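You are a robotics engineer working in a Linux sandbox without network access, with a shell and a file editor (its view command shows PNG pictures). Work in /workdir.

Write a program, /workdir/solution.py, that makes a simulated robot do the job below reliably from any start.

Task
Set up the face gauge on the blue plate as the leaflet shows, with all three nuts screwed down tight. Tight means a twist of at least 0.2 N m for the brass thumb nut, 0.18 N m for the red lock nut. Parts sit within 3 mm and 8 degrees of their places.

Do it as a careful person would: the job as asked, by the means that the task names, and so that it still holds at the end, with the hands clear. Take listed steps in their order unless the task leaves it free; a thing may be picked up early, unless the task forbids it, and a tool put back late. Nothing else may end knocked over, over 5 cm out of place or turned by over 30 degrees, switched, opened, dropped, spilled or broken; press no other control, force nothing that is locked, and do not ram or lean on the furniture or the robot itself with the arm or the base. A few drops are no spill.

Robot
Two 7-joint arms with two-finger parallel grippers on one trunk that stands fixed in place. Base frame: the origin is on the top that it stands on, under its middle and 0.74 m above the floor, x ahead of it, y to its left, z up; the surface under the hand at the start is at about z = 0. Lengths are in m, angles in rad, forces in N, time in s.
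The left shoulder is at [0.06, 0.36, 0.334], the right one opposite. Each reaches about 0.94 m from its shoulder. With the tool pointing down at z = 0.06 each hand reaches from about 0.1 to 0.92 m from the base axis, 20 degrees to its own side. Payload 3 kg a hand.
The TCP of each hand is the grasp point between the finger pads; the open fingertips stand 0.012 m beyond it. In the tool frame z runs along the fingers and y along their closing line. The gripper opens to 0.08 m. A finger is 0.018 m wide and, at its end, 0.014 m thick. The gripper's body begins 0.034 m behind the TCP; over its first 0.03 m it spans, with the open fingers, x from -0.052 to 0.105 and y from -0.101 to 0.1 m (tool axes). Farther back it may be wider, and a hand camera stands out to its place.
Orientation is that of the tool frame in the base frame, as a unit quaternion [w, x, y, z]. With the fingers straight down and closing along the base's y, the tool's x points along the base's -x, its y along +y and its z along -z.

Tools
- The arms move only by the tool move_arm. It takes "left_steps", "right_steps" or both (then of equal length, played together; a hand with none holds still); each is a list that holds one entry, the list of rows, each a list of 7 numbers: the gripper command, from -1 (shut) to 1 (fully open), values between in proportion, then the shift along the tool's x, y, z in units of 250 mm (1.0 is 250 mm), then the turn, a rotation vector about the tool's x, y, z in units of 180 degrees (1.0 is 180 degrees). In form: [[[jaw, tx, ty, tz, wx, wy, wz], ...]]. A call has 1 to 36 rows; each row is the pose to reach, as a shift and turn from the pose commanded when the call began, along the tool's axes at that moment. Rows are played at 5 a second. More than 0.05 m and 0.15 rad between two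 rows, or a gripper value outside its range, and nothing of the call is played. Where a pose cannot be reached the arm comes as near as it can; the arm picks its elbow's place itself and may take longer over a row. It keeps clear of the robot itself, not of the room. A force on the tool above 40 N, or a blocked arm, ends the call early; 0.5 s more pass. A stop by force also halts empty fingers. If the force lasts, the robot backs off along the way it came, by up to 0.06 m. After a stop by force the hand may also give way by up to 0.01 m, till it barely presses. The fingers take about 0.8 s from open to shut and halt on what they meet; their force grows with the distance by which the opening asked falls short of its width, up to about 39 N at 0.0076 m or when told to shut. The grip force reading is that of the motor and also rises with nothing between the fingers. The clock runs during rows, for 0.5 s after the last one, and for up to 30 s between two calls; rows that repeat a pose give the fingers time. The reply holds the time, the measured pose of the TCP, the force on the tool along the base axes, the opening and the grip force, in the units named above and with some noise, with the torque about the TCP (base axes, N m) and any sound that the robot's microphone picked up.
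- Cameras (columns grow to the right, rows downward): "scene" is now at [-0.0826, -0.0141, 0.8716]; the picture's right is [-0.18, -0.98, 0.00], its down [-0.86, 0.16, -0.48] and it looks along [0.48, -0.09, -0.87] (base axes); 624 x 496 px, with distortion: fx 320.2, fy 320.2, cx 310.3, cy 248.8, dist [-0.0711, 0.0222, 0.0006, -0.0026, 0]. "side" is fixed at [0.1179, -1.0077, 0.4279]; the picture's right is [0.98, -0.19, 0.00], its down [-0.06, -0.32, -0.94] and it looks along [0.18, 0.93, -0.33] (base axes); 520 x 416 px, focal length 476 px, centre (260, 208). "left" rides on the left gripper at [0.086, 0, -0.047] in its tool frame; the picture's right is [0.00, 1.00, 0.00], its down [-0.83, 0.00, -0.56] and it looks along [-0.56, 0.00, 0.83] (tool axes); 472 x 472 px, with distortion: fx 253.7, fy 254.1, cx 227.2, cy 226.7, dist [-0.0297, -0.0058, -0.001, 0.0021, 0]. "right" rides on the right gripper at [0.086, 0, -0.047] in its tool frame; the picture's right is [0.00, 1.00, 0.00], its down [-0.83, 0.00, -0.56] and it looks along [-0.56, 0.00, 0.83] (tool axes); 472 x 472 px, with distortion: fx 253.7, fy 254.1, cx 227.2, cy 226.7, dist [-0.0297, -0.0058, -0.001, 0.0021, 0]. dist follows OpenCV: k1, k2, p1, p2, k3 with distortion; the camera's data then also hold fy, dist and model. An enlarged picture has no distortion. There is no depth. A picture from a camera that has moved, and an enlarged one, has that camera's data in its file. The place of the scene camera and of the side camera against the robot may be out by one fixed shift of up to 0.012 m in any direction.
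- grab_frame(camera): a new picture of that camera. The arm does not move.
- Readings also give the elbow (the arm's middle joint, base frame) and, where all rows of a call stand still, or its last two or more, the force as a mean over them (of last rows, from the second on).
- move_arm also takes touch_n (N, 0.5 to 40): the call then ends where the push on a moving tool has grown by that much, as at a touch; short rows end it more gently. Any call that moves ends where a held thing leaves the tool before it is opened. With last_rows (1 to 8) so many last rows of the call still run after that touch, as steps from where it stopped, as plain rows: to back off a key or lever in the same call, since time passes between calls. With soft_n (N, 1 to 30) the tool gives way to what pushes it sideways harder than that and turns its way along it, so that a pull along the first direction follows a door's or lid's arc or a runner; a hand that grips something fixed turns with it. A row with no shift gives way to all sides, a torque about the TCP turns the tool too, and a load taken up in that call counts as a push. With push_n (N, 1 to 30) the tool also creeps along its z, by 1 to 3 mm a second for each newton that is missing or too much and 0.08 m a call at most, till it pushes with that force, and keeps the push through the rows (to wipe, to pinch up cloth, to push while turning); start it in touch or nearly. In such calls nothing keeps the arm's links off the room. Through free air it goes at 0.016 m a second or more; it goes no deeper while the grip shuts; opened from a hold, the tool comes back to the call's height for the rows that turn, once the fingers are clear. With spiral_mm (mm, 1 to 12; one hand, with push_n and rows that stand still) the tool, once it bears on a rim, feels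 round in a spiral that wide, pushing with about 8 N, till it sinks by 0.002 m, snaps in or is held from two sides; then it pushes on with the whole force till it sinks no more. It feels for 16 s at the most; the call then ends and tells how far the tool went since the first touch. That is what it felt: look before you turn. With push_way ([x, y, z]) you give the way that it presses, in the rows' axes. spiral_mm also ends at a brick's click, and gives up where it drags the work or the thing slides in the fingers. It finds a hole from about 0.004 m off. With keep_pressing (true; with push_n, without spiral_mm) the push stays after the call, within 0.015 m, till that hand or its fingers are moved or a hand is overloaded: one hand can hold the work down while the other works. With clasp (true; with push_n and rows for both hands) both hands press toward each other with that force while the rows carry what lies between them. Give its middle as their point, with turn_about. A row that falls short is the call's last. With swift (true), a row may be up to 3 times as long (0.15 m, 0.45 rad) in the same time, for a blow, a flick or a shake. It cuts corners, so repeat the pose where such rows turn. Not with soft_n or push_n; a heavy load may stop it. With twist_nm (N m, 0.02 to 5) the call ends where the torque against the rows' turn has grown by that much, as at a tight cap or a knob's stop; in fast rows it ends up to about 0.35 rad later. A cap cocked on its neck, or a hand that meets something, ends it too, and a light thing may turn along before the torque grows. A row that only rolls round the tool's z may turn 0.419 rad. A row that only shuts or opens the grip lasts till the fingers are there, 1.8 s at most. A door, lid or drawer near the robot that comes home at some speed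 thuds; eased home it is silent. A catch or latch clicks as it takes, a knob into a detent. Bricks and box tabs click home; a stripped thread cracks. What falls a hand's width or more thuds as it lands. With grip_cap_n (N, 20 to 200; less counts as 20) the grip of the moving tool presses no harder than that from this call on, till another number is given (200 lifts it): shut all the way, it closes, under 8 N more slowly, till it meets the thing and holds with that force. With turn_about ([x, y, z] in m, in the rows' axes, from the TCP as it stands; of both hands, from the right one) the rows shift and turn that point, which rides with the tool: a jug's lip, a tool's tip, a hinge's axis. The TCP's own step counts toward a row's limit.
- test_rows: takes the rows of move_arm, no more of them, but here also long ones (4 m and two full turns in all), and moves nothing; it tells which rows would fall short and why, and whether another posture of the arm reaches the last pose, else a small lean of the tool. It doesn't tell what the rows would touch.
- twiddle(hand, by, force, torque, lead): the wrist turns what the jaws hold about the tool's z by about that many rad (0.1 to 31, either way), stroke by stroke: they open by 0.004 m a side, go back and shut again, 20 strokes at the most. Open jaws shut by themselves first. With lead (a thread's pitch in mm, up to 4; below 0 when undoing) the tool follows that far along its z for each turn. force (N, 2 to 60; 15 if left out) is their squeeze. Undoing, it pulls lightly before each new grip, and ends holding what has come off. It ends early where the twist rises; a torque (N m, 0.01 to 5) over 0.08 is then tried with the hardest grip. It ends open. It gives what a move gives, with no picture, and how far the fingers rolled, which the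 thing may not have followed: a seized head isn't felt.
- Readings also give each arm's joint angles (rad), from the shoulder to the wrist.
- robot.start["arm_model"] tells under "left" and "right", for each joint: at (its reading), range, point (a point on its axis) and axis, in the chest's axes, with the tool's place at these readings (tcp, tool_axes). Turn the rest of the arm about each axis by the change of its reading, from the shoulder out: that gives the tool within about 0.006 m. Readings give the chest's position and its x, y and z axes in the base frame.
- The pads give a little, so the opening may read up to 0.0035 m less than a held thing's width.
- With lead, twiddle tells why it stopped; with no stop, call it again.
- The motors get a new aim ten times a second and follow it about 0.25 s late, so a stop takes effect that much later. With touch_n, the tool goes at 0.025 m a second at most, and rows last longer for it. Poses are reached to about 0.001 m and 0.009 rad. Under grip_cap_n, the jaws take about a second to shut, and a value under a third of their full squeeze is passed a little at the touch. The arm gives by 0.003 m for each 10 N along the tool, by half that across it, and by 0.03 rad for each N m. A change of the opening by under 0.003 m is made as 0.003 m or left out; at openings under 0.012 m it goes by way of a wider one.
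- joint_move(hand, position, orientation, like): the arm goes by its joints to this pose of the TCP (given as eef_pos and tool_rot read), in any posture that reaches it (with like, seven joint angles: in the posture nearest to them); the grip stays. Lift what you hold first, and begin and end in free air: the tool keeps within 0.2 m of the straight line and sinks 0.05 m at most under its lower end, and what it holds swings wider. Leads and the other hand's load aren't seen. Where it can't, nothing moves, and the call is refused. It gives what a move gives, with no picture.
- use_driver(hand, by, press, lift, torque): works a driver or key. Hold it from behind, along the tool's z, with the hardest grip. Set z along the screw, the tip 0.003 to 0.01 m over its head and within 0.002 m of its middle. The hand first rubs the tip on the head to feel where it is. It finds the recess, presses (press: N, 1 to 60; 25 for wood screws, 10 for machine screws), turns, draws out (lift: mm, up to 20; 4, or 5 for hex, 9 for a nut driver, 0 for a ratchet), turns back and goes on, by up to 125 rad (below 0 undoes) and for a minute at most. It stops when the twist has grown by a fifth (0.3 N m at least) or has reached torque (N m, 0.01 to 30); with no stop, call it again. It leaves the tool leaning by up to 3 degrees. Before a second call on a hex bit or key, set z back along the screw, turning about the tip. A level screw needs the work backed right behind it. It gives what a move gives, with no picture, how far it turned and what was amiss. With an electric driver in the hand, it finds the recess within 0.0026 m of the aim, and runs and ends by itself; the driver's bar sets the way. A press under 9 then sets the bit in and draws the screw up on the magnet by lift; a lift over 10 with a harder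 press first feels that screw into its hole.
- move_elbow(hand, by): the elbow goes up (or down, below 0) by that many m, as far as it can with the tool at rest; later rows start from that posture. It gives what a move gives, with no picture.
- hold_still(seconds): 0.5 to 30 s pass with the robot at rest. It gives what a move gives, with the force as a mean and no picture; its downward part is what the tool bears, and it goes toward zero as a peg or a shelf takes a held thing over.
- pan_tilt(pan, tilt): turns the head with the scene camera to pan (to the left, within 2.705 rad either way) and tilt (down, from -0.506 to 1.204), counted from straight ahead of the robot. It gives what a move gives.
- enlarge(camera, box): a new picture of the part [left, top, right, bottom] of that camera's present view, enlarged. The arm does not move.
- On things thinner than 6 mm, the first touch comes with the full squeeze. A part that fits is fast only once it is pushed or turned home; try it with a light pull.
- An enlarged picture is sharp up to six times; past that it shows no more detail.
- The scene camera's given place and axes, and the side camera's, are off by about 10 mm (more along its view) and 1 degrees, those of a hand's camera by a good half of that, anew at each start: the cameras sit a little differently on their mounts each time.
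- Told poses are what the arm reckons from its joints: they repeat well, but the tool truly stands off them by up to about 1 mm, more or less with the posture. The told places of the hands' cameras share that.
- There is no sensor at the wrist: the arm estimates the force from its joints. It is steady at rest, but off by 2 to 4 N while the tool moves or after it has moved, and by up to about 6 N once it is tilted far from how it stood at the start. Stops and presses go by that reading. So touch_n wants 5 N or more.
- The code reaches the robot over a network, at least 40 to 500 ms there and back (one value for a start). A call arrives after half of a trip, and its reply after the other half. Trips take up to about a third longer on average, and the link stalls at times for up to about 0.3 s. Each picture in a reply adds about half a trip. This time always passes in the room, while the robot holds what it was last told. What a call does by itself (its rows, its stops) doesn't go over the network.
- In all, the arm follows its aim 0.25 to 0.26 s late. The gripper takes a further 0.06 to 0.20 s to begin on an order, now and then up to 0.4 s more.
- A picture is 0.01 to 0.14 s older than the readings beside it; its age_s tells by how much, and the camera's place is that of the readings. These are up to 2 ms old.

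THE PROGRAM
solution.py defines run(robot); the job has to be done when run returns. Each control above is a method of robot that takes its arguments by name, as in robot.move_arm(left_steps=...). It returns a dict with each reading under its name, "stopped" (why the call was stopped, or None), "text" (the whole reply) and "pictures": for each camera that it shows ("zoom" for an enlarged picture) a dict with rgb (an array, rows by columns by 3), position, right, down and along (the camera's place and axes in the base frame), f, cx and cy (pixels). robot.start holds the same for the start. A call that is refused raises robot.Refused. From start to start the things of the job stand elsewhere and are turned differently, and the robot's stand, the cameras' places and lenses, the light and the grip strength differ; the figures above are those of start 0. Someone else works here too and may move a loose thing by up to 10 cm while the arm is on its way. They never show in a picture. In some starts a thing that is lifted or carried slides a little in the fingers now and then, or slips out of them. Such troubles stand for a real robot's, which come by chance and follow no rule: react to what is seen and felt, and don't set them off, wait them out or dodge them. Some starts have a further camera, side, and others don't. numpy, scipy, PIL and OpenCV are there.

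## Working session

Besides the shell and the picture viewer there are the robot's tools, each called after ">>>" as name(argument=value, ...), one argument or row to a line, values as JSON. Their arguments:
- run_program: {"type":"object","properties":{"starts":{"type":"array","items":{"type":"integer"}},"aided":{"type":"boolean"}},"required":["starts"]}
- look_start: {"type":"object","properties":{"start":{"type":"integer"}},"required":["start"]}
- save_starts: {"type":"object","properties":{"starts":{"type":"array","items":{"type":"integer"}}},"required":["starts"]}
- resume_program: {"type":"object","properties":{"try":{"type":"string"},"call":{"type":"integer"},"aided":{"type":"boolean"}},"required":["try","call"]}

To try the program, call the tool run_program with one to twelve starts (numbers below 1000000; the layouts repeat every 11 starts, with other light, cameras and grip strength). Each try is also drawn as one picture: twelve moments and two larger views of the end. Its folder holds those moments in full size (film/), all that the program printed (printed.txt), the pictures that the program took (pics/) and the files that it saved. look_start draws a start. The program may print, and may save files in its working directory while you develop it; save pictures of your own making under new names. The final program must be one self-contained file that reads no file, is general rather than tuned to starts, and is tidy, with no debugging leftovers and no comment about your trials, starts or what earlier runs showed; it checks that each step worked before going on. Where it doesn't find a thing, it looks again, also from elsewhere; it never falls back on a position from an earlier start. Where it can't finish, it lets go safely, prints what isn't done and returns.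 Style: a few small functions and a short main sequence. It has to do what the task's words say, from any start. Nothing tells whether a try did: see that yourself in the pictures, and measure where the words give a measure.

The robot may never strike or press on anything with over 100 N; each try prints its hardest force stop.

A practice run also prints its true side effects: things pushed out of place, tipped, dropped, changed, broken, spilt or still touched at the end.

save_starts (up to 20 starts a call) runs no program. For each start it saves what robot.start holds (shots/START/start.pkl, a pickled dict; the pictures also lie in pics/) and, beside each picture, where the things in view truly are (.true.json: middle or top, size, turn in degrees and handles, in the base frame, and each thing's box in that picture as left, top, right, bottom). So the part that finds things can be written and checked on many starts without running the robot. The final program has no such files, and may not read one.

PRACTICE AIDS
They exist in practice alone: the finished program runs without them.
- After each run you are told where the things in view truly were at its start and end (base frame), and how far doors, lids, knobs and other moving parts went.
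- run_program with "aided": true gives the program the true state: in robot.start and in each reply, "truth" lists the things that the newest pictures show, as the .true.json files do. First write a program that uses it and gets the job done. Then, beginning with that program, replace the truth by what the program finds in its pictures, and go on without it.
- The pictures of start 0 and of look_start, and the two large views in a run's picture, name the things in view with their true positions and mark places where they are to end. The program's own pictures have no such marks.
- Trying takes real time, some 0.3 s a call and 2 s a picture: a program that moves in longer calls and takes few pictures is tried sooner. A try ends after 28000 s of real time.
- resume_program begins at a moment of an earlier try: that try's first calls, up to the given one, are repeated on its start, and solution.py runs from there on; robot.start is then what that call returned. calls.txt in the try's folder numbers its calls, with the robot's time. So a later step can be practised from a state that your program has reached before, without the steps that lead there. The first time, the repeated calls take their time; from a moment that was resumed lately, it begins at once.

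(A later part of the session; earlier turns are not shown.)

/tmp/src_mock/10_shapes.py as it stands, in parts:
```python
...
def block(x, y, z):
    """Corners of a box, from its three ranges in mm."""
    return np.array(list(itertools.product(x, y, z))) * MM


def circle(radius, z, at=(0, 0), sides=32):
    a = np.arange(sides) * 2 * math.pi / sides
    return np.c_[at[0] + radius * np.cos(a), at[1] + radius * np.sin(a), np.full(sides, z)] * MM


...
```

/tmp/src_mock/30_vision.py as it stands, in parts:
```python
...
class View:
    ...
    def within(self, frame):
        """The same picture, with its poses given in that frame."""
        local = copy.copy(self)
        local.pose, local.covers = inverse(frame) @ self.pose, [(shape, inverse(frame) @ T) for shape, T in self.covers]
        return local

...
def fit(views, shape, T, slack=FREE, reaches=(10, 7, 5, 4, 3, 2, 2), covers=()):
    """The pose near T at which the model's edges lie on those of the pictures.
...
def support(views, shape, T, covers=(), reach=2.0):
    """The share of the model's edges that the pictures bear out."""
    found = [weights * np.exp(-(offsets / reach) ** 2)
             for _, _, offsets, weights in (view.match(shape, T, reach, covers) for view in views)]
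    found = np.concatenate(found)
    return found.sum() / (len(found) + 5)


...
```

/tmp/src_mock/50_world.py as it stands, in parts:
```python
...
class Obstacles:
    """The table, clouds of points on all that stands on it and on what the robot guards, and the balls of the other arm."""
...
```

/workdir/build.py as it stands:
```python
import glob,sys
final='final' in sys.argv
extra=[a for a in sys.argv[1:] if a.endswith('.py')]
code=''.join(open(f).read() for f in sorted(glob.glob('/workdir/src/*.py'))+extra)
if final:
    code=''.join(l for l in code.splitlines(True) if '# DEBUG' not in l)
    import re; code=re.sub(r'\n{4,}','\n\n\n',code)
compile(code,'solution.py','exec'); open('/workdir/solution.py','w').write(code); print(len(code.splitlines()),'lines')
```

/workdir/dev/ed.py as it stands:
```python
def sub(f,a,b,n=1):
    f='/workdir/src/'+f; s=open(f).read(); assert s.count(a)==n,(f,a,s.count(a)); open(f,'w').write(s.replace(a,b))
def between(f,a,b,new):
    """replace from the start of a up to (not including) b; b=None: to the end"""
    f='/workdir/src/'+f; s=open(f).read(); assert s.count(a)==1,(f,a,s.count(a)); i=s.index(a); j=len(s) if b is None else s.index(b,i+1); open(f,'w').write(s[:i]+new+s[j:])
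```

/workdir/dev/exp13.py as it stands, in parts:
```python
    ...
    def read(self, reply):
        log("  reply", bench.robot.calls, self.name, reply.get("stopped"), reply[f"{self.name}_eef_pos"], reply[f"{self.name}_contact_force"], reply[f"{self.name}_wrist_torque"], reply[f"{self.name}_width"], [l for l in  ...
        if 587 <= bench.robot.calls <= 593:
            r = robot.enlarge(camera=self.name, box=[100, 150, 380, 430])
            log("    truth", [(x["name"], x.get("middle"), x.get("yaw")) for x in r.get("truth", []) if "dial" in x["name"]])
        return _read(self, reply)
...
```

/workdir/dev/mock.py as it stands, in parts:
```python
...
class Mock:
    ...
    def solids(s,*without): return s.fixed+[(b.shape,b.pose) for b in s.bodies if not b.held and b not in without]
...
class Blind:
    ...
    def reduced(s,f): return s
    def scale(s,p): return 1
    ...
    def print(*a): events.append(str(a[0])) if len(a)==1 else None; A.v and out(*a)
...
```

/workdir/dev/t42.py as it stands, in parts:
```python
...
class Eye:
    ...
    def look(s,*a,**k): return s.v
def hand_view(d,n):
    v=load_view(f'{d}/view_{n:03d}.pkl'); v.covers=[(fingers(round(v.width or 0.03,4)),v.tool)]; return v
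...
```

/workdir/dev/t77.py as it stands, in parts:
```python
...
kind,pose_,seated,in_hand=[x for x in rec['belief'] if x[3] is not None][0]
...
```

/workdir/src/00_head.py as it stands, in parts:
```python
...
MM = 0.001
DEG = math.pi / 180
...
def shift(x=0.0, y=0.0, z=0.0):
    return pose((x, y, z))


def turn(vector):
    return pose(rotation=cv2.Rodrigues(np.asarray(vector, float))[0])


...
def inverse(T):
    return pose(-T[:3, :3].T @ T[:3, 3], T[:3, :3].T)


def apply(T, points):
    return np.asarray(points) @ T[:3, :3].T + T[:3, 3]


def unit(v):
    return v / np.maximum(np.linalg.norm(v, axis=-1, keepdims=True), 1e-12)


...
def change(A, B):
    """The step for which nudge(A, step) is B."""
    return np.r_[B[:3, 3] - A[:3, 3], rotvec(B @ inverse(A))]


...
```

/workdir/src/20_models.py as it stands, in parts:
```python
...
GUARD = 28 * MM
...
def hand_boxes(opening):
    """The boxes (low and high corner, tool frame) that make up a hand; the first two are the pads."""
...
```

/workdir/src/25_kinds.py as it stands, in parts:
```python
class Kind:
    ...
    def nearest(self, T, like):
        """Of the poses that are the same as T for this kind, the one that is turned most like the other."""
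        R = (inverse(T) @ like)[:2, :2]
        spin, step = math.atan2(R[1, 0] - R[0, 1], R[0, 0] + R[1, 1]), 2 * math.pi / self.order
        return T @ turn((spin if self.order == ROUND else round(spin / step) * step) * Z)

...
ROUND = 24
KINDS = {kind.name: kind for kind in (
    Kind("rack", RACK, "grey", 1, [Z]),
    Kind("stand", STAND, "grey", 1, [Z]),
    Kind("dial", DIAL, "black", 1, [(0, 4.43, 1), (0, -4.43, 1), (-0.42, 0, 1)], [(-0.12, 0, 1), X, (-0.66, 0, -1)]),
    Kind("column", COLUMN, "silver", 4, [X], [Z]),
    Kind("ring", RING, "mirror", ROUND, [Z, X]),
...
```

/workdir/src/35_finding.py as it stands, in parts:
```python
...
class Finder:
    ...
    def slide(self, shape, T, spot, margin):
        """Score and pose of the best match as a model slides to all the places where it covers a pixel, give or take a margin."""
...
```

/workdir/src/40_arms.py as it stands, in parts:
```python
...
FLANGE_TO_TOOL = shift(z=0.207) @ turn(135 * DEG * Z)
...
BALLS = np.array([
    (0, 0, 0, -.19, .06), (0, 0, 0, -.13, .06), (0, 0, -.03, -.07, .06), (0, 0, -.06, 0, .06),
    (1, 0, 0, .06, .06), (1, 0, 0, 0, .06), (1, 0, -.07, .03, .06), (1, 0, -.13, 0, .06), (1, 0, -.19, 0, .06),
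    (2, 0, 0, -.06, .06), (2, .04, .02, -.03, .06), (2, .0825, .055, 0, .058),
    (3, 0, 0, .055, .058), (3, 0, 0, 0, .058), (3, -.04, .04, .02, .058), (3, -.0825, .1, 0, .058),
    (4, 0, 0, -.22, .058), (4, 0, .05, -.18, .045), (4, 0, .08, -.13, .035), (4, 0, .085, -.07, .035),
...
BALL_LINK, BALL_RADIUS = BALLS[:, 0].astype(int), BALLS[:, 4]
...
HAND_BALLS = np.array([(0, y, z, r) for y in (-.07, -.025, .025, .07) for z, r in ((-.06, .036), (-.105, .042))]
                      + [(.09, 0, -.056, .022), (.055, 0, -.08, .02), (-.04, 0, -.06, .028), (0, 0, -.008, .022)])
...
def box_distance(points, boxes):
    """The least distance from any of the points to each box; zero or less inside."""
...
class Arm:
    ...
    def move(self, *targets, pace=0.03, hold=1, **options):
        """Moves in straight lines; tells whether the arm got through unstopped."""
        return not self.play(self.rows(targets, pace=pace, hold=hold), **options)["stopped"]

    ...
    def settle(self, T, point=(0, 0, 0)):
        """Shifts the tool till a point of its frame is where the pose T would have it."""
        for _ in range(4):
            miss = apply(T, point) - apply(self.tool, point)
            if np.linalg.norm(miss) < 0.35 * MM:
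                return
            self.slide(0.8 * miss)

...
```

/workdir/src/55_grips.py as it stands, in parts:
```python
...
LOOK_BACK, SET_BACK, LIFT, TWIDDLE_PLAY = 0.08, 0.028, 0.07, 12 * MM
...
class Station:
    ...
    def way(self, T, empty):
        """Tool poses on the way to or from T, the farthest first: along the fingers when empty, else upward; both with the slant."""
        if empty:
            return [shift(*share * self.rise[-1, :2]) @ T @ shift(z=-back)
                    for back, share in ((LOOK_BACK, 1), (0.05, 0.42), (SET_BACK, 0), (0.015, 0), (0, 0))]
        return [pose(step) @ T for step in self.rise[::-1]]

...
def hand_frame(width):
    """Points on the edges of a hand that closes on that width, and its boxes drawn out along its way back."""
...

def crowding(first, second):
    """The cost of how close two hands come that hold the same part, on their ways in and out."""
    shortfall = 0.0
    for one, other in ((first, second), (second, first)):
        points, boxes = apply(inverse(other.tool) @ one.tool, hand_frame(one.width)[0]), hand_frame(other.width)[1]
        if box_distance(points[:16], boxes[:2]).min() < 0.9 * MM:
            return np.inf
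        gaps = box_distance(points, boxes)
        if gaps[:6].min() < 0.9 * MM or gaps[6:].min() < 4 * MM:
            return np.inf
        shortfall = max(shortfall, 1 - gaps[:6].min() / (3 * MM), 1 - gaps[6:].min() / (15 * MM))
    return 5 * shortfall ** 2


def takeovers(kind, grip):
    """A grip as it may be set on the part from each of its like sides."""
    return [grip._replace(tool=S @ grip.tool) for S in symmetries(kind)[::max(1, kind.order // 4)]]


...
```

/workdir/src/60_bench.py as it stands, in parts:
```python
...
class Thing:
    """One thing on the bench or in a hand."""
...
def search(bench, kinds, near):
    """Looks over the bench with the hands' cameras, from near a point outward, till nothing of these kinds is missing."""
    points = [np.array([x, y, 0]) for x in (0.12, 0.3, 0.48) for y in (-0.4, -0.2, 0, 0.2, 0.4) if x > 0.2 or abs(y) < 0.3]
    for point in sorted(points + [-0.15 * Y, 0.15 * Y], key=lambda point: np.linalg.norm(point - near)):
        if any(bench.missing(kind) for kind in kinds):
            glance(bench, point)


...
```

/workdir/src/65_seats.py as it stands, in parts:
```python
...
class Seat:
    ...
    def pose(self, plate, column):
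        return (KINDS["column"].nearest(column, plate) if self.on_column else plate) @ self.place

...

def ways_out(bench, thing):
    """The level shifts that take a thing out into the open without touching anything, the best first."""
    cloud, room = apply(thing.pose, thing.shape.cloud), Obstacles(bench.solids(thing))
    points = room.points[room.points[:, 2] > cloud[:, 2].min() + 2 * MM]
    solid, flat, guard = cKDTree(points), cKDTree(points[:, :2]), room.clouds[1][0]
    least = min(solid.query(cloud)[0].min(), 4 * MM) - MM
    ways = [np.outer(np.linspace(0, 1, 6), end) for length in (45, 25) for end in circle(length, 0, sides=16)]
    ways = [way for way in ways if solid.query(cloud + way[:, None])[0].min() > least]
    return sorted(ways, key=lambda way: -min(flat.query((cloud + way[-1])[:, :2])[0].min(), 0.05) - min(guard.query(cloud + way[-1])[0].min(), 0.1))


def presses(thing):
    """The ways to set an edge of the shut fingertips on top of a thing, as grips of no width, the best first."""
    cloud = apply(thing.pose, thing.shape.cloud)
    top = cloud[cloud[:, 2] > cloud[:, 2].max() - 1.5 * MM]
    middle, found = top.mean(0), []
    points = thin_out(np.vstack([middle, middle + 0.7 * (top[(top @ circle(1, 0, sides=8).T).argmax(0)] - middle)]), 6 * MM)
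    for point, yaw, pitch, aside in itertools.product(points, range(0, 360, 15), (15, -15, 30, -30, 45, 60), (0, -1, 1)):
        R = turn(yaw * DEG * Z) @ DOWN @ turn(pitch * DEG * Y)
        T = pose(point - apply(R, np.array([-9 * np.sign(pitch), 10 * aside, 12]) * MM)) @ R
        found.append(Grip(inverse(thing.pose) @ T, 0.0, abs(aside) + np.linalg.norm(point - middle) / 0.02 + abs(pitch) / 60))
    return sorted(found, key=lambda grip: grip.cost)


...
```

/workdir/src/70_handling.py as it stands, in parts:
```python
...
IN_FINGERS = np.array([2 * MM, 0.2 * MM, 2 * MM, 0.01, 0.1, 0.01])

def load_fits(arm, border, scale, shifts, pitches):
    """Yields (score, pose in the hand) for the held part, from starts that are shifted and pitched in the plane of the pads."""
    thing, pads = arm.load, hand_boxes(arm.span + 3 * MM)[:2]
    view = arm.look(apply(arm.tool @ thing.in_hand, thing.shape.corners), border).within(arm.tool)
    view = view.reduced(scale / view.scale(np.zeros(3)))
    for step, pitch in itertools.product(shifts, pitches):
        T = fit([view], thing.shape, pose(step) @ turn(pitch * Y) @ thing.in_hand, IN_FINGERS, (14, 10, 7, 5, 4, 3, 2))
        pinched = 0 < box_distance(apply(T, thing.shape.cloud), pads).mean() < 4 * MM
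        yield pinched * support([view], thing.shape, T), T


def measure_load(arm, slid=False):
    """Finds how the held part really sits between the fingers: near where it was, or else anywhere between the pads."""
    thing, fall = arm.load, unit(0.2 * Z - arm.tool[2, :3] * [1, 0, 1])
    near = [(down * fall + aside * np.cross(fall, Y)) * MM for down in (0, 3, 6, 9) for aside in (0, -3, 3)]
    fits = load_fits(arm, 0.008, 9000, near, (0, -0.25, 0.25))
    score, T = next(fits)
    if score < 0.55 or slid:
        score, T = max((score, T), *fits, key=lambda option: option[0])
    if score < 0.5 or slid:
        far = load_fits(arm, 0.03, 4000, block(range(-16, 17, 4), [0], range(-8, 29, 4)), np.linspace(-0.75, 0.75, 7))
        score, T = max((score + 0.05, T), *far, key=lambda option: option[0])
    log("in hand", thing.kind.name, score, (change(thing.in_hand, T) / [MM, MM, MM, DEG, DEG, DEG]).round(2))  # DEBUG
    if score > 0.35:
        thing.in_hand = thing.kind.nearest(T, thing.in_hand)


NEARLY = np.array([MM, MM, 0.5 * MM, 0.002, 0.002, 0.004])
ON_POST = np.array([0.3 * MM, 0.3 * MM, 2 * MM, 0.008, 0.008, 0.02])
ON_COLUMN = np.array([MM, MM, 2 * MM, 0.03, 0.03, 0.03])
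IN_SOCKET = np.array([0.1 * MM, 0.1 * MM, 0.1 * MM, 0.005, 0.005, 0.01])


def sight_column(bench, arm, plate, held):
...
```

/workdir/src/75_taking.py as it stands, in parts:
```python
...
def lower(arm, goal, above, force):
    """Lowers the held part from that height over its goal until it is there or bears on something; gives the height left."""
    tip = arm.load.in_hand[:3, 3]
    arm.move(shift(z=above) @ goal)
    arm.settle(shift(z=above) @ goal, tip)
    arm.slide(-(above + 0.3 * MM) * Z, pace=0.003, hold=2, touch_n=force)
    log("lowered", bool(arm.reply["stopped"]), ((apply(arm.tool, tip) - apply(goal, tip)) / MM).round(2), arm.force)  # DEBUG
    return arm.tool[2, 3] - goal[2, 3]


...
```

```bash
cd /workdir && cp -r src dev/bak/src_$(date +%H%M) && cat > /tmp/e.py <<'EOF'
exec(open('/workdir/dev/ed.py').read())
between('70_handling.py','def load_fits(','NEARLY = ','''def load_fits(arm, border, scale, shifts, pitches):
    """Yields (score, pose in the hand) for the held part, from starts that are shifted and pitched in the plane of the pads."""
    thing = arm.load
    view = arm.look(apply(arm.tool @ thing.in_hand, thing.shape.corners), border).within(arm.tool)
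    view = view.reduced(scale / view.scale(np.zeros(3)))
    for step, pitch in itertools.product(shifts, pitches):
        T = fit([view], thing.shape, pose(step) @ turn(pitch * Y) @ thing.in_hand, IN_FINGERS, (14, 10, 7, 5, 4, 3, 2))
        yield support([view], thing.shape, T), T


def is_pinched(arm, T):
    """Whether the held part, if it were at T in the hand, would just fill the gap between the pads."""
    pads = hand_boxes(arm.span + 3 * MM)[:2] + np.outer((1, -1), X + Z) * 1.5 * MM
    return 0 < box_distance(apply(T, arm.load.shape.cloud), pads).mean() < 4.5 * MM


def measure_load(arm, slid=False):
    """Finds how the held part really sits between the fingers: near where it was, or else anywhere between the pads."""
    thing, fall = arm.load, unit(0.2 * Z - arm.tool[2, :3] * [1, 0, 1])
    near = [(down * fall + aside * np.cross(fall, Y)) * MM for down in (0, 3, 6, 9) for aside in (0, -3, 3)]
    fits = load_fits(arm, 0.008, 9000, near, (0, -0.25, 0.25))
    score, T = (0.0, thing.in_hand) if slid else next(fits)
    if score < 0.55:
        score, T = max((score, T), *(found for found in fits if not slid or is_pinched(arm, found[1])), (0.0, T), key=lambda option: option[0])
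    if score < 0.5 or slid:
        fits = load_fits(arm, 0.03, 4000, block(range(-16, 17, 4), [0], range(-8, 29, 4)), np.linspace(-0.75, 0.75, 7))
        score, T = max([(score + 0.05, T), *(found for found in fits if is_pinched(arm, found[1]))], key=lambda option: option[0])
    log("in hand", thing.kind.name, score, (change(thing.in_hand, T) / [MM, MM, MM, DEG, DEG, DEG]).round(2))  # DEBUG
    if score > 0.35:
        thing.in_hand = thing.kind.nearest(T, thing.in_hand)


NEARLY = ''')
EOF
cat dev/ed.py
```

```text
def sub(f,a,b,n=1):
    f='/workdir/src/'+f; s=open(f).read(); assert s.count(a)==n,(f,a,s.count(a)); open(f,'w').write(s.replace(a,b))
def between(f,a,b,new):
    """replace from the start of a up to (not including) b; b=None: to the end"""
    f='/workdir/src/'+f; s=open(f).read(); assert s.count(a)==1,(f,a,s.count(a)); i=s.index(a); j=len(s) if b is None else s.index(b,i+1); open(f,'w').write(s[:i]+new+s[j:])
```

```bash
cd /workdir && cat > /tmp/e.py <<'EOF'
exec(open('/workdir/dev/ed.py').read())
between('70_handling.py','def load_fits(','NEARLY = ','''def load_fits(arm, border, scale, shifts, pitches):
    """Yields (score, pose in the hand) for the held part, from starts that are shifted and pitched in the plane of the pads."""
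    thing = arm.load
    view = arm.look(apply(arm.tool @ thing.in_hand, thing.shape.corners), border).within(arm.tool)
    view = view.reduced(scale / view.scale(np.zeros(3)))
    for step, pitch in itertools.product(shifts, pitches):
        T = fit([view], thing.shape, pose(step) @ turn(pitch * Y) @ thing.in_hand, IN_FINGERS, (14, 10, 7, 5, 4, 3, 2))
        yield support([view], thing.shape, T), T


def is_pinched(arm, T):
    """Whether the held part, if it were at T in the hand, would just fill the gap between the pads."""
    pads = hand_boxes(arm.span + 3 * MM)[:2] + np.outer((1, -1), X + Z) * MM
    return 0 < box_distance(apply(T, arm.load.shape.cloud), pads).mean() < 4.5 * MM


def measure_load(arm, slid=False):
    """Finds how the held part really sits between the fingers: near where it was, or else anywhere between the pads."""
    thing, fall = arm.load, unit(0.2 * Z - arm.tool[2, :3] * [1, 0, 1])
    near = [(down * fall + aside * np.cross(fall, Y)) * MM for down in (0, 3, 6, 9) for aside in (0, -3, 3)]
    fits = load_fits(arm, 0.008, 9000, near, (0, -0.25, 0.25))
    score, T = (0.0, thing.in_hand) if slid else next(fits)
    if score < 0.55 and not slid:
        score, T = max((score, T), *fits, key=lambda option: option[0])
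    if score < 0.5:
        fits = load_fits(arm, 0.03, 4000, block(range(-16, 17, 4), [0], range(-8, 29, 4)), np.linspace(-0.75, 0.75, 7))
        score, T = max([(score + 0.05, T), *(found for found in fits if is_pinched(arm, found[1]))], key=lambda option: option[0])
    log("in hand", thing.kind.name, score, (change(thing.in_hand, T) / [MM, MM, MM, DEG, DEG, DEG]).round(2))  # DEBUG
    if score > 0.35:
        thing.in_hand = thing.kind.nearest(T, thing.in_hand)


''')
EOF
python /tmp/e.py && export OMP_NUM_THREADS=1 && (time python dev/t79.py 035) 2>&1 | tail -40; grep -n "def hand_boxes" -A22 src/*.py
```

```text
035_start5007 20 button was 0.7275 now 0.73  | displaced: 0.74 err [ 0.3  0.1 -0.3  0.  -0.3 -0. ]
035_start5007 37 sleeve was 0.867 now 0.87  | displaced: 0.88 err [-0.1 -0.   0.   0.   0.   0. ]
035_start5007 55 clamp was 0.7738 now 0.77  | displaced: 0.78 err [-0.   0.1 -0.  -0.2 -0.  -0.1]
035_start5007 66 brass nut was 0.7851 now 0.79  | displaced: 0.83 err [-0.2  0.   0.1  0.1  0.2  0. ]
035_start5007 70 brass nut was 0.7111 now 0.71  | displaced: 0.77 err [-0.5 -0.   0.2  0.1 -0.1  0. ]
035_start5007 73 brass nut was 0.7414 now 0.74  | displaced: 0.79 err [-0.2 -0.   0.1 -0.1 -0.   0. ]
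035_start5007 84 dial was 0.6813 now 0.68  | displaced: 0.69 err [-1.9  0.1  3.9 -0.2  1.9  0.1]
035_start5012 22 button was 0.7909 now 0.79  | displaced: 0.79 err [ 0.3  0.  -0.2 -0.   0.1 -0.1]
035_start5012 25 button was 0.6628 now 0.66  | displaced: 0.70 err [ 0.2  0.   0.  -0.   0.1 -0. ]
035_start5012 26 button was 0.6467 now 0.65  | displaced: 0.62 err [ 1.3 -0.  -0.7 -0.   0.5 -0.1]
035_start5012 32 button was 0.5571 now 0.56  | displaced: 0.68 err [ 0.1  0.1  0.   0.  -0.1  0. ]
035_start5012 36 button was 0.7972 now 0.80  | displaced: 0.81 err [-0.3  0.   0.3 -0.1  0.2 -0. ]
035_start5012 46 ring was 0.8212 now 0.82  | displaced: 0.80 err [ 0.2  0.  -0.1  0.   0.  -0. ]
035_start5012 56 sleeve was 0.8544 now 0.85  | displaced: 0.88 err [-0.  -0.  -0.   0.  -0.1  0. ]
035_start5012 71 brass nut was 0.7685 now 0.77  | displaced: 0.77 err [ 0.1 -0.  -0.   0.   0.  -0. ]
035_start5012 76 brass nut was 0.7292 now 0.73  | displaced: 0.75 err [ 0.2  0.1 -0.1 -0.3  0.1  0. ]
035_start5012 87 dial was 0.3255 now 0.87 CHANGED [11.91  0.11 15.17  0.14  1.42 -0.04] [-10.28, -0.02, -1.16, -0.23, -13.74, 0.11]
035_start5012 90 dial was 0.3409 now 0.87 CHANGED [22.13  0.08 16.35  0.34 14.89 -0.07] [-4.8, 0.05, 5.04, 0.17, 2.96, -0.03] | displaced: 0.73 err [-0.6  0.1 -0.8 -0.1 -4.4 -0.2]
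035_start5012 93 dial was 0.3165 now 0.88 CHANGED [26.84  0.06 11.31  0.15 11.76 -0.07] [2.23, 0.03, -2.21, -0.03, -0.82, -0.01]
035_start5012 94 dial was 0.335 now 0.87 CHANGED [24.72  0.08 13.39  0.16 12.55 -0.08] [1.34, -0.0, -0.43, -0.14, 2.6, 0.04] | displaced: 0.87 err [ 0.1  0.1 -0.2 -0.  -0.2 -0. ]
035_start5013 35 sleeve was 0.6754 now 0.68  | displaced: 0.75 err [-0.   0.2  0.  -0.2 -0.1  0. ]
035_start5013 40 sleeve was 0.614 now 0.61  | displaced: 0.76 err [-0.1  0.3 -0.  -0.4 -0.1 -0. ]
035_start5013 45 clamp was 0.718 now 0.72  | displaced: 0.80 err [-0.2 -0.   0.1 -0.  -0.2  0. ]

real	2m47.146s
user	2m43.616s
sys	0m0.342s
src/20_models.py:56:def hand_boxes(opening):
src/20_models.py-57-    """The boxes (low and high corner, tool frame) that make up a hand; the first two are the pads."""
src/20_models.py-58-    half = opening / MM / 2
src/20_models.py-59-    fingers = [((-9, half, -7), (9, half + 14.5, 12)), ((-10, half + 7, -20), (10, half + 24, -7)),
src/20_models.py-60-               ((-10.5, half + 10, -34), (10.5, half + 27, -20))]
src/20_models.py-61-    pairs = [box for low, high in fingers
src/20_models.py-62-             for box in ((low, high), ((low[0], -high[1], low[2]), (high[0], -low[1], high[2])))]
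src/20_models.py-63-    body = [((-21, -101, -55), (21, 101, -34)), ((-30, -103, -105), (30, 103, -55)),
src/20_models.py-64-            ((-48, -48, -150), (48, 48, -100)), ((-32, -100, -140), (32, 100, -100)),
src/20_models.py-65-            ((-52, -30, -80), (-25, 30, -40)), ((25, -6, -100), (80, 6, -58)),
src/20_models.py-66-            ((74, -13, -75), (95, 13, -38)), ((74, -13, -75), (106, 13, -48))]
src/20_models.py-67-    return np.array(pairs + body) * MM
```

```bash
cd /workdir && export OMP_NUM_THREADS=1 && (time python dev/t79.py 028) 2>&1 | tail -60
```

```text
028_start221 57 clamp was 0.7262 now 0.73  | displaced: 0.63 err [-3.5 -0.1 -2.5  0.3 28.1 -0.2]
028_start221 59 clamp was 0.7307 now 0.73  | displaced: 0.78 err [-0.7  0.   0.5 -0.2 -0.1 -0.1]
028_start221 61 clamp was 0.7274 now 0.73  | displaced: 0.51 err [  0.8   0.1 -17.4  -0.1  28.9   0.1]
028_start221 64 clamp was 0.7327 now 0.73  | displaced: 0.73 err [-0. -0.  0. -0.  0.  0.]
028_start221 65 clamp was 0.7278 now 0.73  | displaced: 0.71 err [ 0.4  0.  -0.2 -0.1  0.4  0. ]
028_start221 68 clamp was 0.7274 now 0.73  | displaced: 0.73 err [-2.4  0.   1.5 -0.4 -2.4 -0. ]
028_start221 70 clamp was 0.726 now 0.73  | displaced: 0.73 err [-0.1 -0.   0.   0.  -0.1  0. ]
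028_start221 78 clamp was 0.7351 now 0.74  | displaced: 0.69 err [ 0.2 -0.  -0.  -0.2 -1.2  0.6]
028_start221 79 clamp was 0.7273 now 0.73  | displaced: 0.77 err [ 0.1 -0.  -0.  -0.   0.3  0.1]
028_start221 80 clamp was 0.7282 now 0.73  | displaced: 0.73 err [ 1.   0.  -4.9 -0.1 28.7  0. ]
028_start221 88 clamp was 0.7262 now 0.73  | displaced: 0.73 err [-0.2 -0.   0.1  0.  -0.   0. ]
028_start221 99 clamp was 0.7272 now 0.73  | displaced: 0.73 err [-2.2  0.   1.4 -0.4 -2.3 -0. ]
028_start221 102 clamp was 0.7221 now 0.72  | displaced: 0.69 err [ 0.1 -0.   0.  -0.2 -1.1  0.6]
028_start221 105 clamp was 0.7219 now 0.72  | displaced: 0.72 err [-0.1 -0.   0.2 -0.2 -1.3  0.5]
028_start221 106 clamp was 0.7249 now 0.72  | displaced: 0.78 err [ 2.1  0.  -4.2 -0.1 35.3  0.1]
028_start221 115 clamp was 0.7238 now 0.72  | displaced: 0.78 err [ 0.1 -0.1 -0.1  0.   0.2  0.1]
028_start221 120 clamp was 0.7292 now 0.73  | displaced: 0.78 err [ 0.  -0.1 -0.   0.   0.1  0.1]
028_start221 123 clamp was 0.7278 now 0.73  | displaced: 0.70 err [-0.1 -0.1  0.1 -0.1 -1.3  0.4]
028_start221 125 clamp was 0.7307 now 0.73  | displaced: 0.71 err [ 0.  -0.   0.1 -0.2 -1.2  0.5]
028_start221 129 clamp was 0.7236 now 0.72  | displaced: 0.72 err [-0. -0. -0.  0. -0.  0.]
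028_start222 10 button was 0.7482 now 0.75  | displaced: 0.76 err [-0.3  0.   0.2  0.1  0.1  0. ]
028_start222 41 sleeve was 0.7012 now 0.70  | displaced: 0.74 err [-0.2  0.   0.1  0.1  0.   0. ]
028_start222 72 dial was 0.7316 now 0.73  | displaced: 0.54 err [ -5.1  -0.  -12.9   0.1   1.6   0.1]
028_start222 79 red nut was 0.7395 now 0.74  | displaced: 0.73 err [ 0.4  0.  -0.2 -0.1  0.1  0. ]
028_start223 10 button was 0.7364 now 0.74  | displaced: 0.74 err [ 0.2 -0.  -0.1 -0.  -0.1  0. ]
028_start223 15 button was 0.5269 now 0.53  | displaced: 0.53 err [ 0.   0.  -0.   0.  -0.3 -0. ]
028_start223 36 ring was 0.3747 now 0.76 CHANGED [-0.48 -0.09  2.07 -0.14 11.69  0.06] [11.83, 0.03, 0.12, -0.09, 11.53, 0.04]
028_start223 37 ring was 0.4852 now 0.77 CHANGED [-11.57   0.09   1.26  -0.15  -0.33   0.1 ] [6.87, 0.03, 1.53, -0.07, -0.97, 0.05] | displaced: 0.82 err [ 0.   0.1 -0.   0.1 -0.1 -0.1]
028_start223 39 ring was 0.4281 now 0.70 CHANGED [-17.88   0.13  -0.04   0.07   2.43  -0.05] [-0.2, -0.01, 4.76, 0.01, 1.9, -0.01]
028_start223 41 ring was 0.4141 now 0.82 CHANGED [-1.804e+01  1.000e-02 -4.700e+00  5.000e-02  6.200e-01 -4.000e-02] [3.43, 0.23, -2.26, -0.03, -0.37, 0.06] | displaced: 0.83 err [-0.1  0.1 -0.  -0.  -0.3  0. ]
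028_start223 42 ring was 0.459 now 0.65 CHANGED [-16.54   0.04  -5.9   -0.13   1.1    0.09] [2.63, -0.32, -1.72, -0.07, -0.3, 0.04]
028_start223 52 sleeve was 0.8169 now 0.82  | displaced: 0.81 err [-0.   0.  -0.  -0.  -0.1  0. ]
028_start223 62 clamp was 0.7654 now 0.77  | displaced: 0.77 err [-0.2  0.1  0.1 -0.2 -0.1 -0. ]
028_start223 84 column was 0.7134 now 0.51 CHANGED [ 0.94  0.14 10.73  0.42  1.69  0.12] [0.1, 0.04, 22.07, 0.49, 0.62, 0.01] | displaced: 0.49 err [-2.9 -0.   7.7 -0.1 -9.7 -0.2]
028_start229 10 button was 0.8106 now 0.81  | displaced: 0.82 err [-0.   0.   0.  -0.1  0.  -0. ]
028_start229 20 button was 0.8041 now 0.80  | displaced: 0.73 err [ 0.  -0.  -0.   0.   0.1 -0. ]
028_start229 25 pilot was 0.8142 now 0.81  | displaced: 0.81 err [-0. -0.  0.  0.  0. -0.]
028_start229 35 sleeve was 0.8497 now 0.85  | displaced: 0.82 err [-0.  0. -0. -0. -0. -0.]
028_start229 50 clamp was 0.7639 now 0.76  | displaced: 0.51 err [-14.    0.   -0.2  -0.   23.2   0.2]
028_start229 78 red nut was 0.7856 now 0.79  | displaced: 0.79 err [-0.1  0.   0.  -0.  -0.2 -0. ]
028_start230 45 clamp was 0.734 now 0.73  | displaced: 0.84 err [-0.8  0.1  0.5 -0.  -0.3  0. ]
028_start230 50 clamp was 0.8161 now 0.82  | displaced: 0.53 err [ -3.8   0.  -10.3  -0.1  24.3   0. ]
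028_start230 60 brass nut was 0.7614 now 0.76  | displaced: 0.76 err [-0.2  0.   0.1 -0.  -0.1  0. ]
028_start230 68 column was 0.6814 now 0.68  | displaced: 0.67 err [-0.5  0.   0.5 -0.   0.4 -0.1]
028_start230 74 dial was 0.7345 now 0.73  | displaced: 0.75 err [-0.1  0.1  0.1 -0.1  0.2 -0.1]
028_start236 15 button was 0.7667 now 0.77  | displaced: 0.75 err [ 0.3  0.  -0.2 -0.  -0.3 -0. ]
028_start236 20 button was 0.7396 now 0.74  | displaced: 0.76 err [-0.1  0.   0.1  0.1  0.1 -0. ]
028_start236 31 ring was 0.8461 now 0.85  | displaced: 0.85 err [-0.2  0.   0.1 -0.  -0.1  0. ]
028_start236 46 clamp was 0.7077 now 0.71  | displaced: 0.66 err [ 1.1 -0.1 -0.3  0.   1.6  0. ]
028_start236 61 brass nut was 0.7121 now 0.71  | displaced: 0.72 err [ 0.1  0.  -0.1 -0.1  0.1 -0. ]
028_start236 72 dial was 0.7506 now 0.75  | displaced: 0.76 err [ 0.2  0.2 -0.2 -0.1  0.  -0.1]
028_start238 15 button was 0.7013 now 0.70  | displaced: 0.71 err [ 0.3  0.1 -0.2  0.  -0.2 -0. ]
028_start238 30 ring was 0.823 now 0.82  | displaced: 0.82 err [ 0.1  0.  -0.   0.   0.  -0. ]
028_start238 35 sleeve was 0.7806 now 0.78  | displaced: 0.78 err [-0.1 -0.   0.   0.  -0.1  0. ]
028_start238 60 brass nut was 0.7263 now 0.73  | displaced: 0.74 err [ 0.1  0.1 -0.1 -0.2  0.  -0. ]
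028_start238 65 column was 0.6041 now 0.60  | displaced: 0.68 err [-0.9 -0.   1.4 -0.2  1.   0.1]

real	3m48.402s
user	3m47.044s
sys	0m0.327s
```

```bash
cd /workdir && export OMP_NUM_THREADS=1 && grep -n "slid\|in hand 8[3-7]" runs/028_start223/log.txt | head; grep -n "slid" runs/0[23]*/log.txt | head -20; cat > dev/t80.py <<'EOF'
# slid cases with the true span
exec(open('/workdir/dev/t42.py').read().split("if __name__")[0])
for d in sorted(glob.glob('runs/0[23]*_start*')):
    if not os.path.exists(d+'/log.txt'): continue
    slid=False
    for line in open(d+'/log.txt'):
        if 'has slid' in line: slid=True
        if (m:=re.search(r'in hand (\d+) ([a-z ]+) ([\d.-]+) (\d+) (\[.*\])',line)) and slid:
            slid=False
            n=int(m[1]); rec=pickle.load(open(f'{d}/view_{n:03d}.pkl','rb'))
            if not rec.get('belief'): print(d,n,'no belief'); continue
            name,_,_,start=[x for x in rec['belief'] if x[3] is not None][0]
            v=hand_view(d,n); a=Eye(v); a.tool=v.tool; a.span=v.width+MM; a.load=Thing(KINDS[name],np.eye(4)); a.load.in_hand=start.copy()
            LOG=[]; log=lambda *a:LOG.append(a); measure_load(a,slid=True)
            print(d,n,name,a.span,'was',m[3],m[5],'now',LOG[-1][2:])
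EOF
python dev/t80.py
```

```text
226:[2294|263] TROUBLE the column has slid in the fingers
227:[2299|265] in hand 84 column 0.7134 90 [0.1, 0.04, 22.07, 0.49, 0.62, 0.01]
230:[2321|265] in hand 86 column 0.6719 1 [-0.0, 0.1, -0.16, -0.02, -0.38, 0.16]
runs/028_start223/log.txt:226:[2294|263] TROUBLE the column has slid in the fingers
runs/028_start223 84 column 0.0125 was 0.7134 [0.1, 0.04, 22.07, 0.49, 0.62, 0.01] now (np.float64(0.7153166025147608), array([-3.000e-02,  3.000e-02,  2.219e+01,  4.900e-01,  6.700e-01,
        1.000e-02]))
```

```bash
cd /workdir && cat > /tmp/e.py <<'EOF'
exec(open('/workdir/dev/ed.py').read())
sub('75_taking.py','''    arm.move(shift(z=above) @ goal)
    arm.settle(shift(z=above) @ goal, tip)
    arm.slide(-(above + 0.3 * MM) * Z, pace=0.003, hold=2, touch_n=force)
''','''    if arm.move(shift(z=above) @ goal, touch_n=12):
        arm.settle(shift(z=above) @ goal, tip)
        arm.slide(-(above + 0.3 * MM) * Z, pace=0.003, hold=2, touch_n=force)
''')
between('55_grips.py','def crowding(','def takeovers(','''def wrist_gap(T):
    """How far beyond the guard a hand at T, in the frame of the other, keeps from that one's wrist on its way in."""
    wrist = apply(inverse(FLANGE_TO_TOOL @ T), BALLS[-1, 1:4])
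    spans = np.linalg.norm(HAND_BALLS[:, :3] - [[wrist], [wrist + LOOK_BACK * Z]], axis=-1)
    return (spans - HAND_BALLS[:, 3]).min() - BALL_RADIUS[-1] - GUARD


def crowding(first, second):
    """The cost of how close two hands come that hold the same part, on their ways in and out."""
    shortfall = 0.0
    for one, other in ((first, second), (second, first)):
        T = inverse(other.tool) @ one.tool
        points, boxes = apply(T, hand_frame(one.width)[0]), hand_frame(other.width)[1]
        if box_distance(points[:16], boxes[:2]).min() < 0.9 * MM:
            return np.inf
        gaps = np.r_[box_distance(points, boxes), wrist_gap(T) - 2 * MM]
        if gaps[:6].min() < 0.9 * MM or gaps[6:].min() < 4 * MM:
            return np.inf
        shortfall = max(shortfall, 1 - gaps[:6].min() / (3 * MM), 1 - gaps[6:].min() / (15 * MM))
    return 5 * shortfall ** 2


''')
between('65_seats.py','def ways_out(','def presses(','''def ways_out(bench, thing):
    """The level shifts that take a thing out into the open without touching anything or rolling it, the best first."""
    cloud, room = apply(thing.pose, thing.shape.cloud), Obstacles(bench.solids(thing))
    points = room.points[room.points[:, 2] > cloud[:, 2].min() + 2 * MM]
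    solid, flat, guard = cKDTree(points), cKDTree(points[:, :2]), room.clouds[1][0]
    least, rolling = min(solid.query(cloud)[0].min(), 4 * MM) - MM, np.cross(thing.pose[:3, 2], Z) * (thing.kind.order == ROUND)

    def worth(way):
        apart = min(flat.query((cloud + way[-1])[:, :2])[0].min(), 0.05) + min(guard.query(cloud + way[-1])[0].min(), 0.1)
        return apart - 0.03 * abs(unit(way[-1]) @ rolling)

    ways = [np.outer(np.linspace(0, 1, 6), end) for length in (45, 25) for end in circle(length, 0, sides=16)]
    return sorted((way for way in ways if solid.query(cloud + way[:, None])[0].min() > least), key=worth, reverse=True)


''')
EOF
python /tmp/e.py && export OMP_NUM_THREADS=1 && python dev/t77.py; sed -n 1,60p dev/mock.py
```

```text
tcp [0.0, -0.0, 13.5] z [-0.0, 0.0, -1.0] x [1.0, -0.0, -0.0] w 12 c 1.6 2.116618279838422
0 74 [ 76.8 188.9 124.9  34.   29.5]
0.08 66 [ 43.4 200.5 131.7 107.7  84.2]
(np.float64(0.850566385882273), array([-0.14010947,  0.29085007,  0.43271963,  2.32440979,  0.99774471,
        1.61315202, -2.40053571]))
71 5.134054798999999
2.74 [ 0.94 -0.23  0.03  2.71  0.39  0.49 -0.15] True [ 76.9 189.2 117.3  34.   29.8]
29.8 taker 7 [-40.  -0. -60.] 0.028 giver 6 [  -0.    0. -137.] 0.048
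34.0 taker 6 [   0.   -0. -137.] 0.048 giver 7 [-40.   0. -60.] 0.028
49.0 taker 7 [ 0. -0. -8.] 0.022 giver 6 [  -0.    0. -137.] 0.048
56.4 taker 7 [  0.  25. -60.] 0.036 giver 6 [  -0.    0. -137.] 0.048
56.5 taker 7 [  0. -25. -60.] 0.036 giver 6 [  -0.    0. -137.] 0.048
62.2 taker 6 [   0.   -0. -137.] 0.048 giver 7 [ 0.  0. -8.] 0.022
63.3 taker 6 [   0.   -0. -137.] 0.048 giver 7 [  0. -25. -60.] 0.036
63.7 taker 6 [   0.   -0. -137.] 0.048 giver 7 [ -0.  25. -60.] 0.036
# python dev/mock.py [-v] [-t TROUBLE] [-s SEED] LAYOUT...   kinematic stand-in for the robot with true-state vision
exec(open('/workdir/dev/tools.py').read()); load_src()
import argparse, traceback
ap=argparse.ArgumentParser(); ap.add_argument('-v',action='store_true'); ap.add_argument('-t',type=float,default=0); ap.add_argument('-s',type=int,default=0); ap.add_argument('-f',type=int,default=0); ap.add_argument('n',type=int,nargs='+'); A=ap.parse_args()
OFFLINE=A.v
class Body:
    def __init__(s,kind,T): s.kind,s.shape,s.pose,s.held,s.seated=kind,kind.shape,T,{},False
    def middle(s): return apply(s.pose,s.shape.middle)
class Mock:
    class Refused(Exception): pass
    def __init__(s,n,seed):
        s.rng=np.random.default_rng(seed*100+n); s.start=pickle.load(open(f'shots/{n}/start.pkl','rb')); L=pickle.load(open(f'dev/lay_{n}.pkl','rb'))
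        s.plate,s.leaflet=L['plate'],L['leaflet']; s.bodies=[Body(KINDS[k],T) for k,T,*_ in L['things']]
        if n==5:
            s.bodies=[b for b in s.bodies if b.kind.name!='pilot']+[Body(KINDS['pilot'],shift(0.089,0.002,0.0154))]
        s.arms={a:Arm(s,a) for a in ('left','right')}; s.t=0; s.calls=collections.Counter(); s.notes=[]; s.turns=0
        s.fixed=[(MAST,np.eye(4)),(PLATE,s.plate),(LEAFLET,s.leaflet)]+[(FOOT,a.foot) for a in s.arms.values()]
        for a in s.arms.values(): a.tool=a.frames(a.joints)[0,-1]
    def note(s,*a):
        s.notes.append(' '.join(map(str,a))); log('MOCK',*a)
    def reply(s,stopped=None):
        r={'stopped':stopped,'text':'every row','t':s.t}
        for n,a in s.arms.items():
            *xyz,w=Rotation.from_matrix(a.tool[:3,:3]).as_quat()
            r.update({f'{n}_eef_pos':a.tool[:3,3].copy(),f'{n}_tool_rot':[w,*xyz],f'{n}_joint angles':a.joints.copy(),f'{n}_width':a.width,f'{n}_contact_force':[0,0,0],f'{n}_grasp_force':0,f'{n}_wrist_torque':[0,0,0]})
        return r
    def solids(s,*without): return s.fixed+[(b.shape,b.pose) for b in s.bodies if not b.held and b not in without]
    def other(s,a): return next(o for o in s.arms.values() if o is not a)
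    def guard(s,a,J):
        o=s.other(a); ob=Obstacles(s.fixed,o.balls(o.joints)[0]); g=ob.arm_gaps(a,J,hands=False)[:,1:4].min(1)
        ob.clouds=[ob.clouds[1]]*2
        return np.minimum(g,[ob.box_gaps(shift(z=0)@T,hand_boxes(a.width)).min() if T[2,3]>0.03 or 1 else 1 for T in a.frames(J)[:,-1]])
    def put(s,a,j,T,ob):
        a.joints,a.tool=j,T
        g=min(ob.box_gaps(T,hand_boxes(a.width+0.002),hand=False).min(),ob.arm_gaps(a,j)[0,0])
        if g<-0.0012: s.note('HAND HIT',a.name,T[:3,3].round(3),round(g*1000,1))
        for b in s.bodies:
            if a in b.held:
                b.pose=T@b.held[a]; c=clearance(b.shape,b.pose,s.solids())
                if c<-0.002 and not s.near_seat(b): s.note('LOAD HIT',b.kind.name,b.middle().round(3),round(c*1000,1))
    def near_seat(s,b): return any(np.linalg.norm((seat.pose(s.plate,s.plate@shift(0.077))[:2,3]-b.pose[:2,3]))<0.002 for st in leaflet_steps() for seat in st if seat.kind is b.kind) or b.kind.name in('button','pilot','column') and b.pose[2,3]<0.045
    def scatter(s,b,at,spread):
        for i in range(300):
            up=b.kind.rests[s.rng.integers(len(b.kind.rests))]; p=at[:2]+s.rng.normal(size=2)*spread*(1+i/30)
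            lv=PLATE_TOP if PLATE.distance(apply(inverse(s.plate),[[*p,0.02]]))[0]<-0.008 else 0
            T=b.kind.lying(up,s.rng.uniform(0,6.3),lv); T=shift(*(p-apply(T,b.shape.middle)[:2]))@T
            if on_bench(T[:3,3]) and clearance(b.shape,shift(z=0.001)@T,s.solids(b))>0.0005: b.pose=T; return
    def roll(s,b):
        if b.kind.order!=ROUND or abs(b.pose[2,2])>0.5 or apply(b.pose,b.shape.corners)[:,2].min()>0.01: return
        d=unit(np.cross(b.pose[:3,2],Z))*s.rng.choice([-1,1])*0.001
        for _ in range(int(s.rng.uniform(0,200))):
            if not on_bench(b.middle()+20*d) or clearance(b.shape,pose(d)@b.pose,s.solids(b))<0.0003: break
            b.pose=pose(d)@b.pose
    def trouble(s,a):
        for b in s.bodies:
            if list(b.held)==[a] and b.pose[2,3]>0.08 and s.rng.random()<0.04*A.t:
                b.held={}; a.width=0; s.scatter(b,b.middle(),0.03); s.roll(b); s.note('slip',b.kind.name,b.middle().round(3),b.pose[2,:3].round(1))
        if not any(b.held for b in s.bodies) and s.rng.random()<0.01*A.t:
            free=[b for b in s.bodies if not b.seated and b.kind.name in PINCHES and b.pose[2,3]<0.0215 and np.linalg.norm(b.middle()-a.tool[:3,3])>0.07]
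            if free:
```

```bash
cd /workdir && export OMP_NUM_THREADS=1 && (timeout 560 python dev/mock.py -t 1 -s 31 0 3 4 > /tmp/m1.txt 2>&1 & timeout 560 python dev/mock.py -t 1 -s 31 2 5 8 > /tmp/m2.txt 2>&1; wait); cut -c1-400 /tmp/m1.txt /tmp/m2.txt
```

```text
L0 s31 OK 138 s [2, 13, 8, 9, 9, 4, 6, 7, 4, 3, 10, 15, 2, 13, 31] {'move': 208, 'joint': 107, 'head': 1} 
    ['button: the bu*2', 'hand-over button', 'red nut: the red nut is not in the fingers', 'hand-over red nut'] 
    ['moved button [ 0.181 -0.066  0.006] *1', 'slip button [0.38  0.048 0.012] [0. 0. 1.] *1', 'slip red nut [ 0.42  -0.14   0.008] [ 0.  0. -1.] *1']
L3 s31 OK 201 s [2, 5, 49, 12, 16, 25, 16, 32, 4, 2, 11, 10, 2, 3, 12] {'move': 216, 'joint': 118, 'head': 1} 
    ['button: the button is not where it was seen', 'hand-over button', 'hand-over pilot', 'sleeve: the sl*2'] 
    ['moved button [0.167 0.051 0.012] *1', 'drag ring [ 0.226 -0.348  0.008] *1', 'slip sleeve [0.19  0.134 0.014] [0. 0. 1.] *1', 'slip sleeve [ 0.241 -0.071  0.009] [1. 0. 0.] *1', 'short left [0.245 0.067 0.084] *1']
L4 s31 OK 162 s [2, 3, 4, 8, 7, 3, 13, 5, 1, 5, 10, 9, 2, 63, 27] {'move': 231, 'joint': 99, 'head': 2} 
    ['hand-over button', 'dial: the dial*2', 'red nut: the r*2'] 
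    ['short right [ 0.225 -0.027  0.075] *1', 'laid clamp [ 0.34  -0.3    0.006] 0.2 *1', 'laid dial [ 0.37  -0.27   0.015] 0.2 *1', 'slip dial [ 0.349 -0.26   0.015] [ 0.  -1.   0.2] *2', 'moved dial [ 0.288 -0.186  0.031] *1', 'slip red nut [0.424 0.067 0.008] [ 0.  0. -1.] *1', 'moved red nut [0.42  0.092 0.008] *1']
L2 s31 OK 137 s [2, 13, 24, 9, 12, 5, 7, 6, 4, 9, 11, 10, 2, 10, 12] {'move': 203, 'joint': 82, 'head': 1} 
    ['button: the button is not in the fingers', 'hand-over button'] 
    ['slip button [0.216 0.038 0.012] [ 0.  0. -1.] *1', 'short left [0.295 0.09  0.068] *1', 'laid clamp [ 0.4   -0.15   0.006] 0.2 *1']
L5 s31 OK 162 s [2, 5, 4, 13, 29, 8, 5, 4, 1, 1, 34, 16, 13, 2, 23] {'move': 233, 'joint': 124, 'head': 1} 
    ['button: the button is not in the fingers', 'hand-over button', 'ring: the ring is not in the fingers', 'brass nut: the brass nut is not where it was seen', 'hand-over brass nut', 'column: the column is not in the fingers', 'hand-over column'] 
    ['slip button [ 0.227 -0.13   0.012] [ 0.  0. -1.] *1', 'slip ring [ 0.216 -0.084  0.008] [0. 0. 1.] *1', 'moved brass nut [ 0.291 -0.195  0.013] *1', 'slip column [ 0.444 -0.084  0.01 ] [1. 0. 0.] *1', 'laid red nut [ 0.34  -0.27   0.008] 0.2 *1']
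L8 s31 OK 128 s [2, 4, 3, 4, 8, 3, 6, 5, 1, 1, 8, 7, 2, 62, 11] {'move': 190, 'joint': 64, 'head': 1} 
    [] 
    ['short left [ 0.295 -0.01   0.127] *1', 'laid dial [0.34  0.42  0.015] 0.2 *1']
```

```bash
cd /workdir && export OMP_NUM_THREADS=1 && (timeout 570 python dev/mock.py -t 1 -s 32 1 6 7 > /tmp/m1.txt 2>&1 & timeout 570 python dev/mock.py -t 2 -s 32 9 10 > /tmp/m2.txt 2>&1; wait); cut -c1-500 /tmp/m1.txt /tmp/m2.txt
```

```text
L1 s32 OK 110 s [2, 5, 6, 13, 6, 3, 4, 3, 21, 9, 8, 8, 1, 9, 12] {'move': 209, 'joint': 93, 'head': 1} 
    ['button: the button is not in the fingers', 'clamp: the clamp is not in the fingers', 'hand-over clamp'] 
    ['slip button [ 0.24  -0.074  0.012] [0. 0. 1.] *1', 'slip clamp [ 0.374 -0.127  0.011] [ 0. -1.  0.] *1', 'laid clamp [0.37  0.39  0.006] 0.2 *1']
L6 s32 OK 98 s [2, 9, 5, 5, 9, 6, 5, 4, 2, 7, 10, 10, 1, 1, 20] {'move': 201, 'joint': 76, 'head': 1} 
    [] 
    ['laid clamp [ 0.31  -0.24   0.006] 0.2 *1', 'laid red nut [ 0.19  -0.12   0.008] 0.2 *1']
L7 s32 OK 115 s [2, 9, 4, 7, 25, 18, 6, 5, 2, 1, 10, 9, 2, 5, 10] {'move': 189, 'joint': 84, 'head': 1} 
    ['pilot: the pilot is not where it was seen', 'hand-over pilot', 'ring: the right arm found no way', 'dial: the dial is not where it was seen'] 
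    ['moved pilot [0.043 0.155 0.025] *1', 'moved dial [0.389 0.16  0.031] *1']
L9 s32 OK 261 s [2, 19, 4, 13, 6, 7, 13, 115, 4, 2, 9, 7, 21, 17, 21] {'move': 248, 'joint': 122, 'head': 2} 
    ['sleeve: the sleeve is not in the fingers', 'column: the column is not in the fingers', 'hand-over column', 'column: the column is not in the fingers', 'hand-over column', 'dial: the dial is not in the fingers', 'red nut: the red nut is not where it was seen', 'hand-over red nut'] 
    ['slip sleeve [ 0.45  -0.125  0.009] [1. 0. 0.] *1', 'laid red nut [ 0.34  -0.27   0.008] 0.2 *1', 'drag sleeve [ 0.418 -0.157  0.009] *1', 'laid sleeve [ 0.37  -0.15   0.009] 0.2 *1', 'short left [ 0.245 -0.01   0.161] *1', 'slip column [0.142 0.201 0.01 ] [1. 0. 0.] *2', 'moved red nut [ 0.328 -0.3    0.008] *1', 'slip dial [0.253 0.411 0.031] [-0.4  0.   0.9] *1']
L10 s32 OK 126 s [2, 3, 4, 4, 8, 2, 4, 3, 2, 2, 56, 22, 1, 3, 9] {'move': 215, 'joint': 101, 'head': 1} 
    ['brass nut: the*2', 'hand-over brass nut', 'brass nut: the brass nut is not in the fingers', 'hand-over brass nut'] 
    ['short left [0.295 0.04  0.093] *1', 'slip brass nut [0.336 0.131 0.013] [1. 0. 0.] *3', 'laid brass nut [0.46  0.33  0.013] 0.2 *1']
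```

```bash
cd /workdir && export OMP_NUM_THREADS=1 && python build.py final && python dev/lint.py; grep -c DEBUG solution.py; wc -l solution.py; python -c "
import ast;ast.parse(open('solution.py').read())"; cp solution.py dev/bak/solution_run037.py; cp -r src dev/bak/src_run037; ls runs | tail -8; df -h /workdir | tail -1
```

```text
2292 lines
unused top []
attrs never read set()
longest [(27, 'pick'), (26, 'hand_over'), (23, 'get_bearings'), (23, 'bench_picture'), (22, 'solve_joints'), (22, 'install'), (21, 'shortest_chain'), (21, 'insert')]
widest [147, 146, 144, 143, 142, 141, 140, 139]
['    red, green, blue = np.moveaxis(np.log(cv2.GaussianBlur(rgb.astype(np.float32), (0, 0), 1.0) + 8), -1, 0)']
0
2292 solution.py
034_start5012
034_start5013
034_start5014
034_start5015
035_start5007
035_start5012
035_start5013
036_start5012
/dev/vda        252G  5.1G   77G   7% /
```

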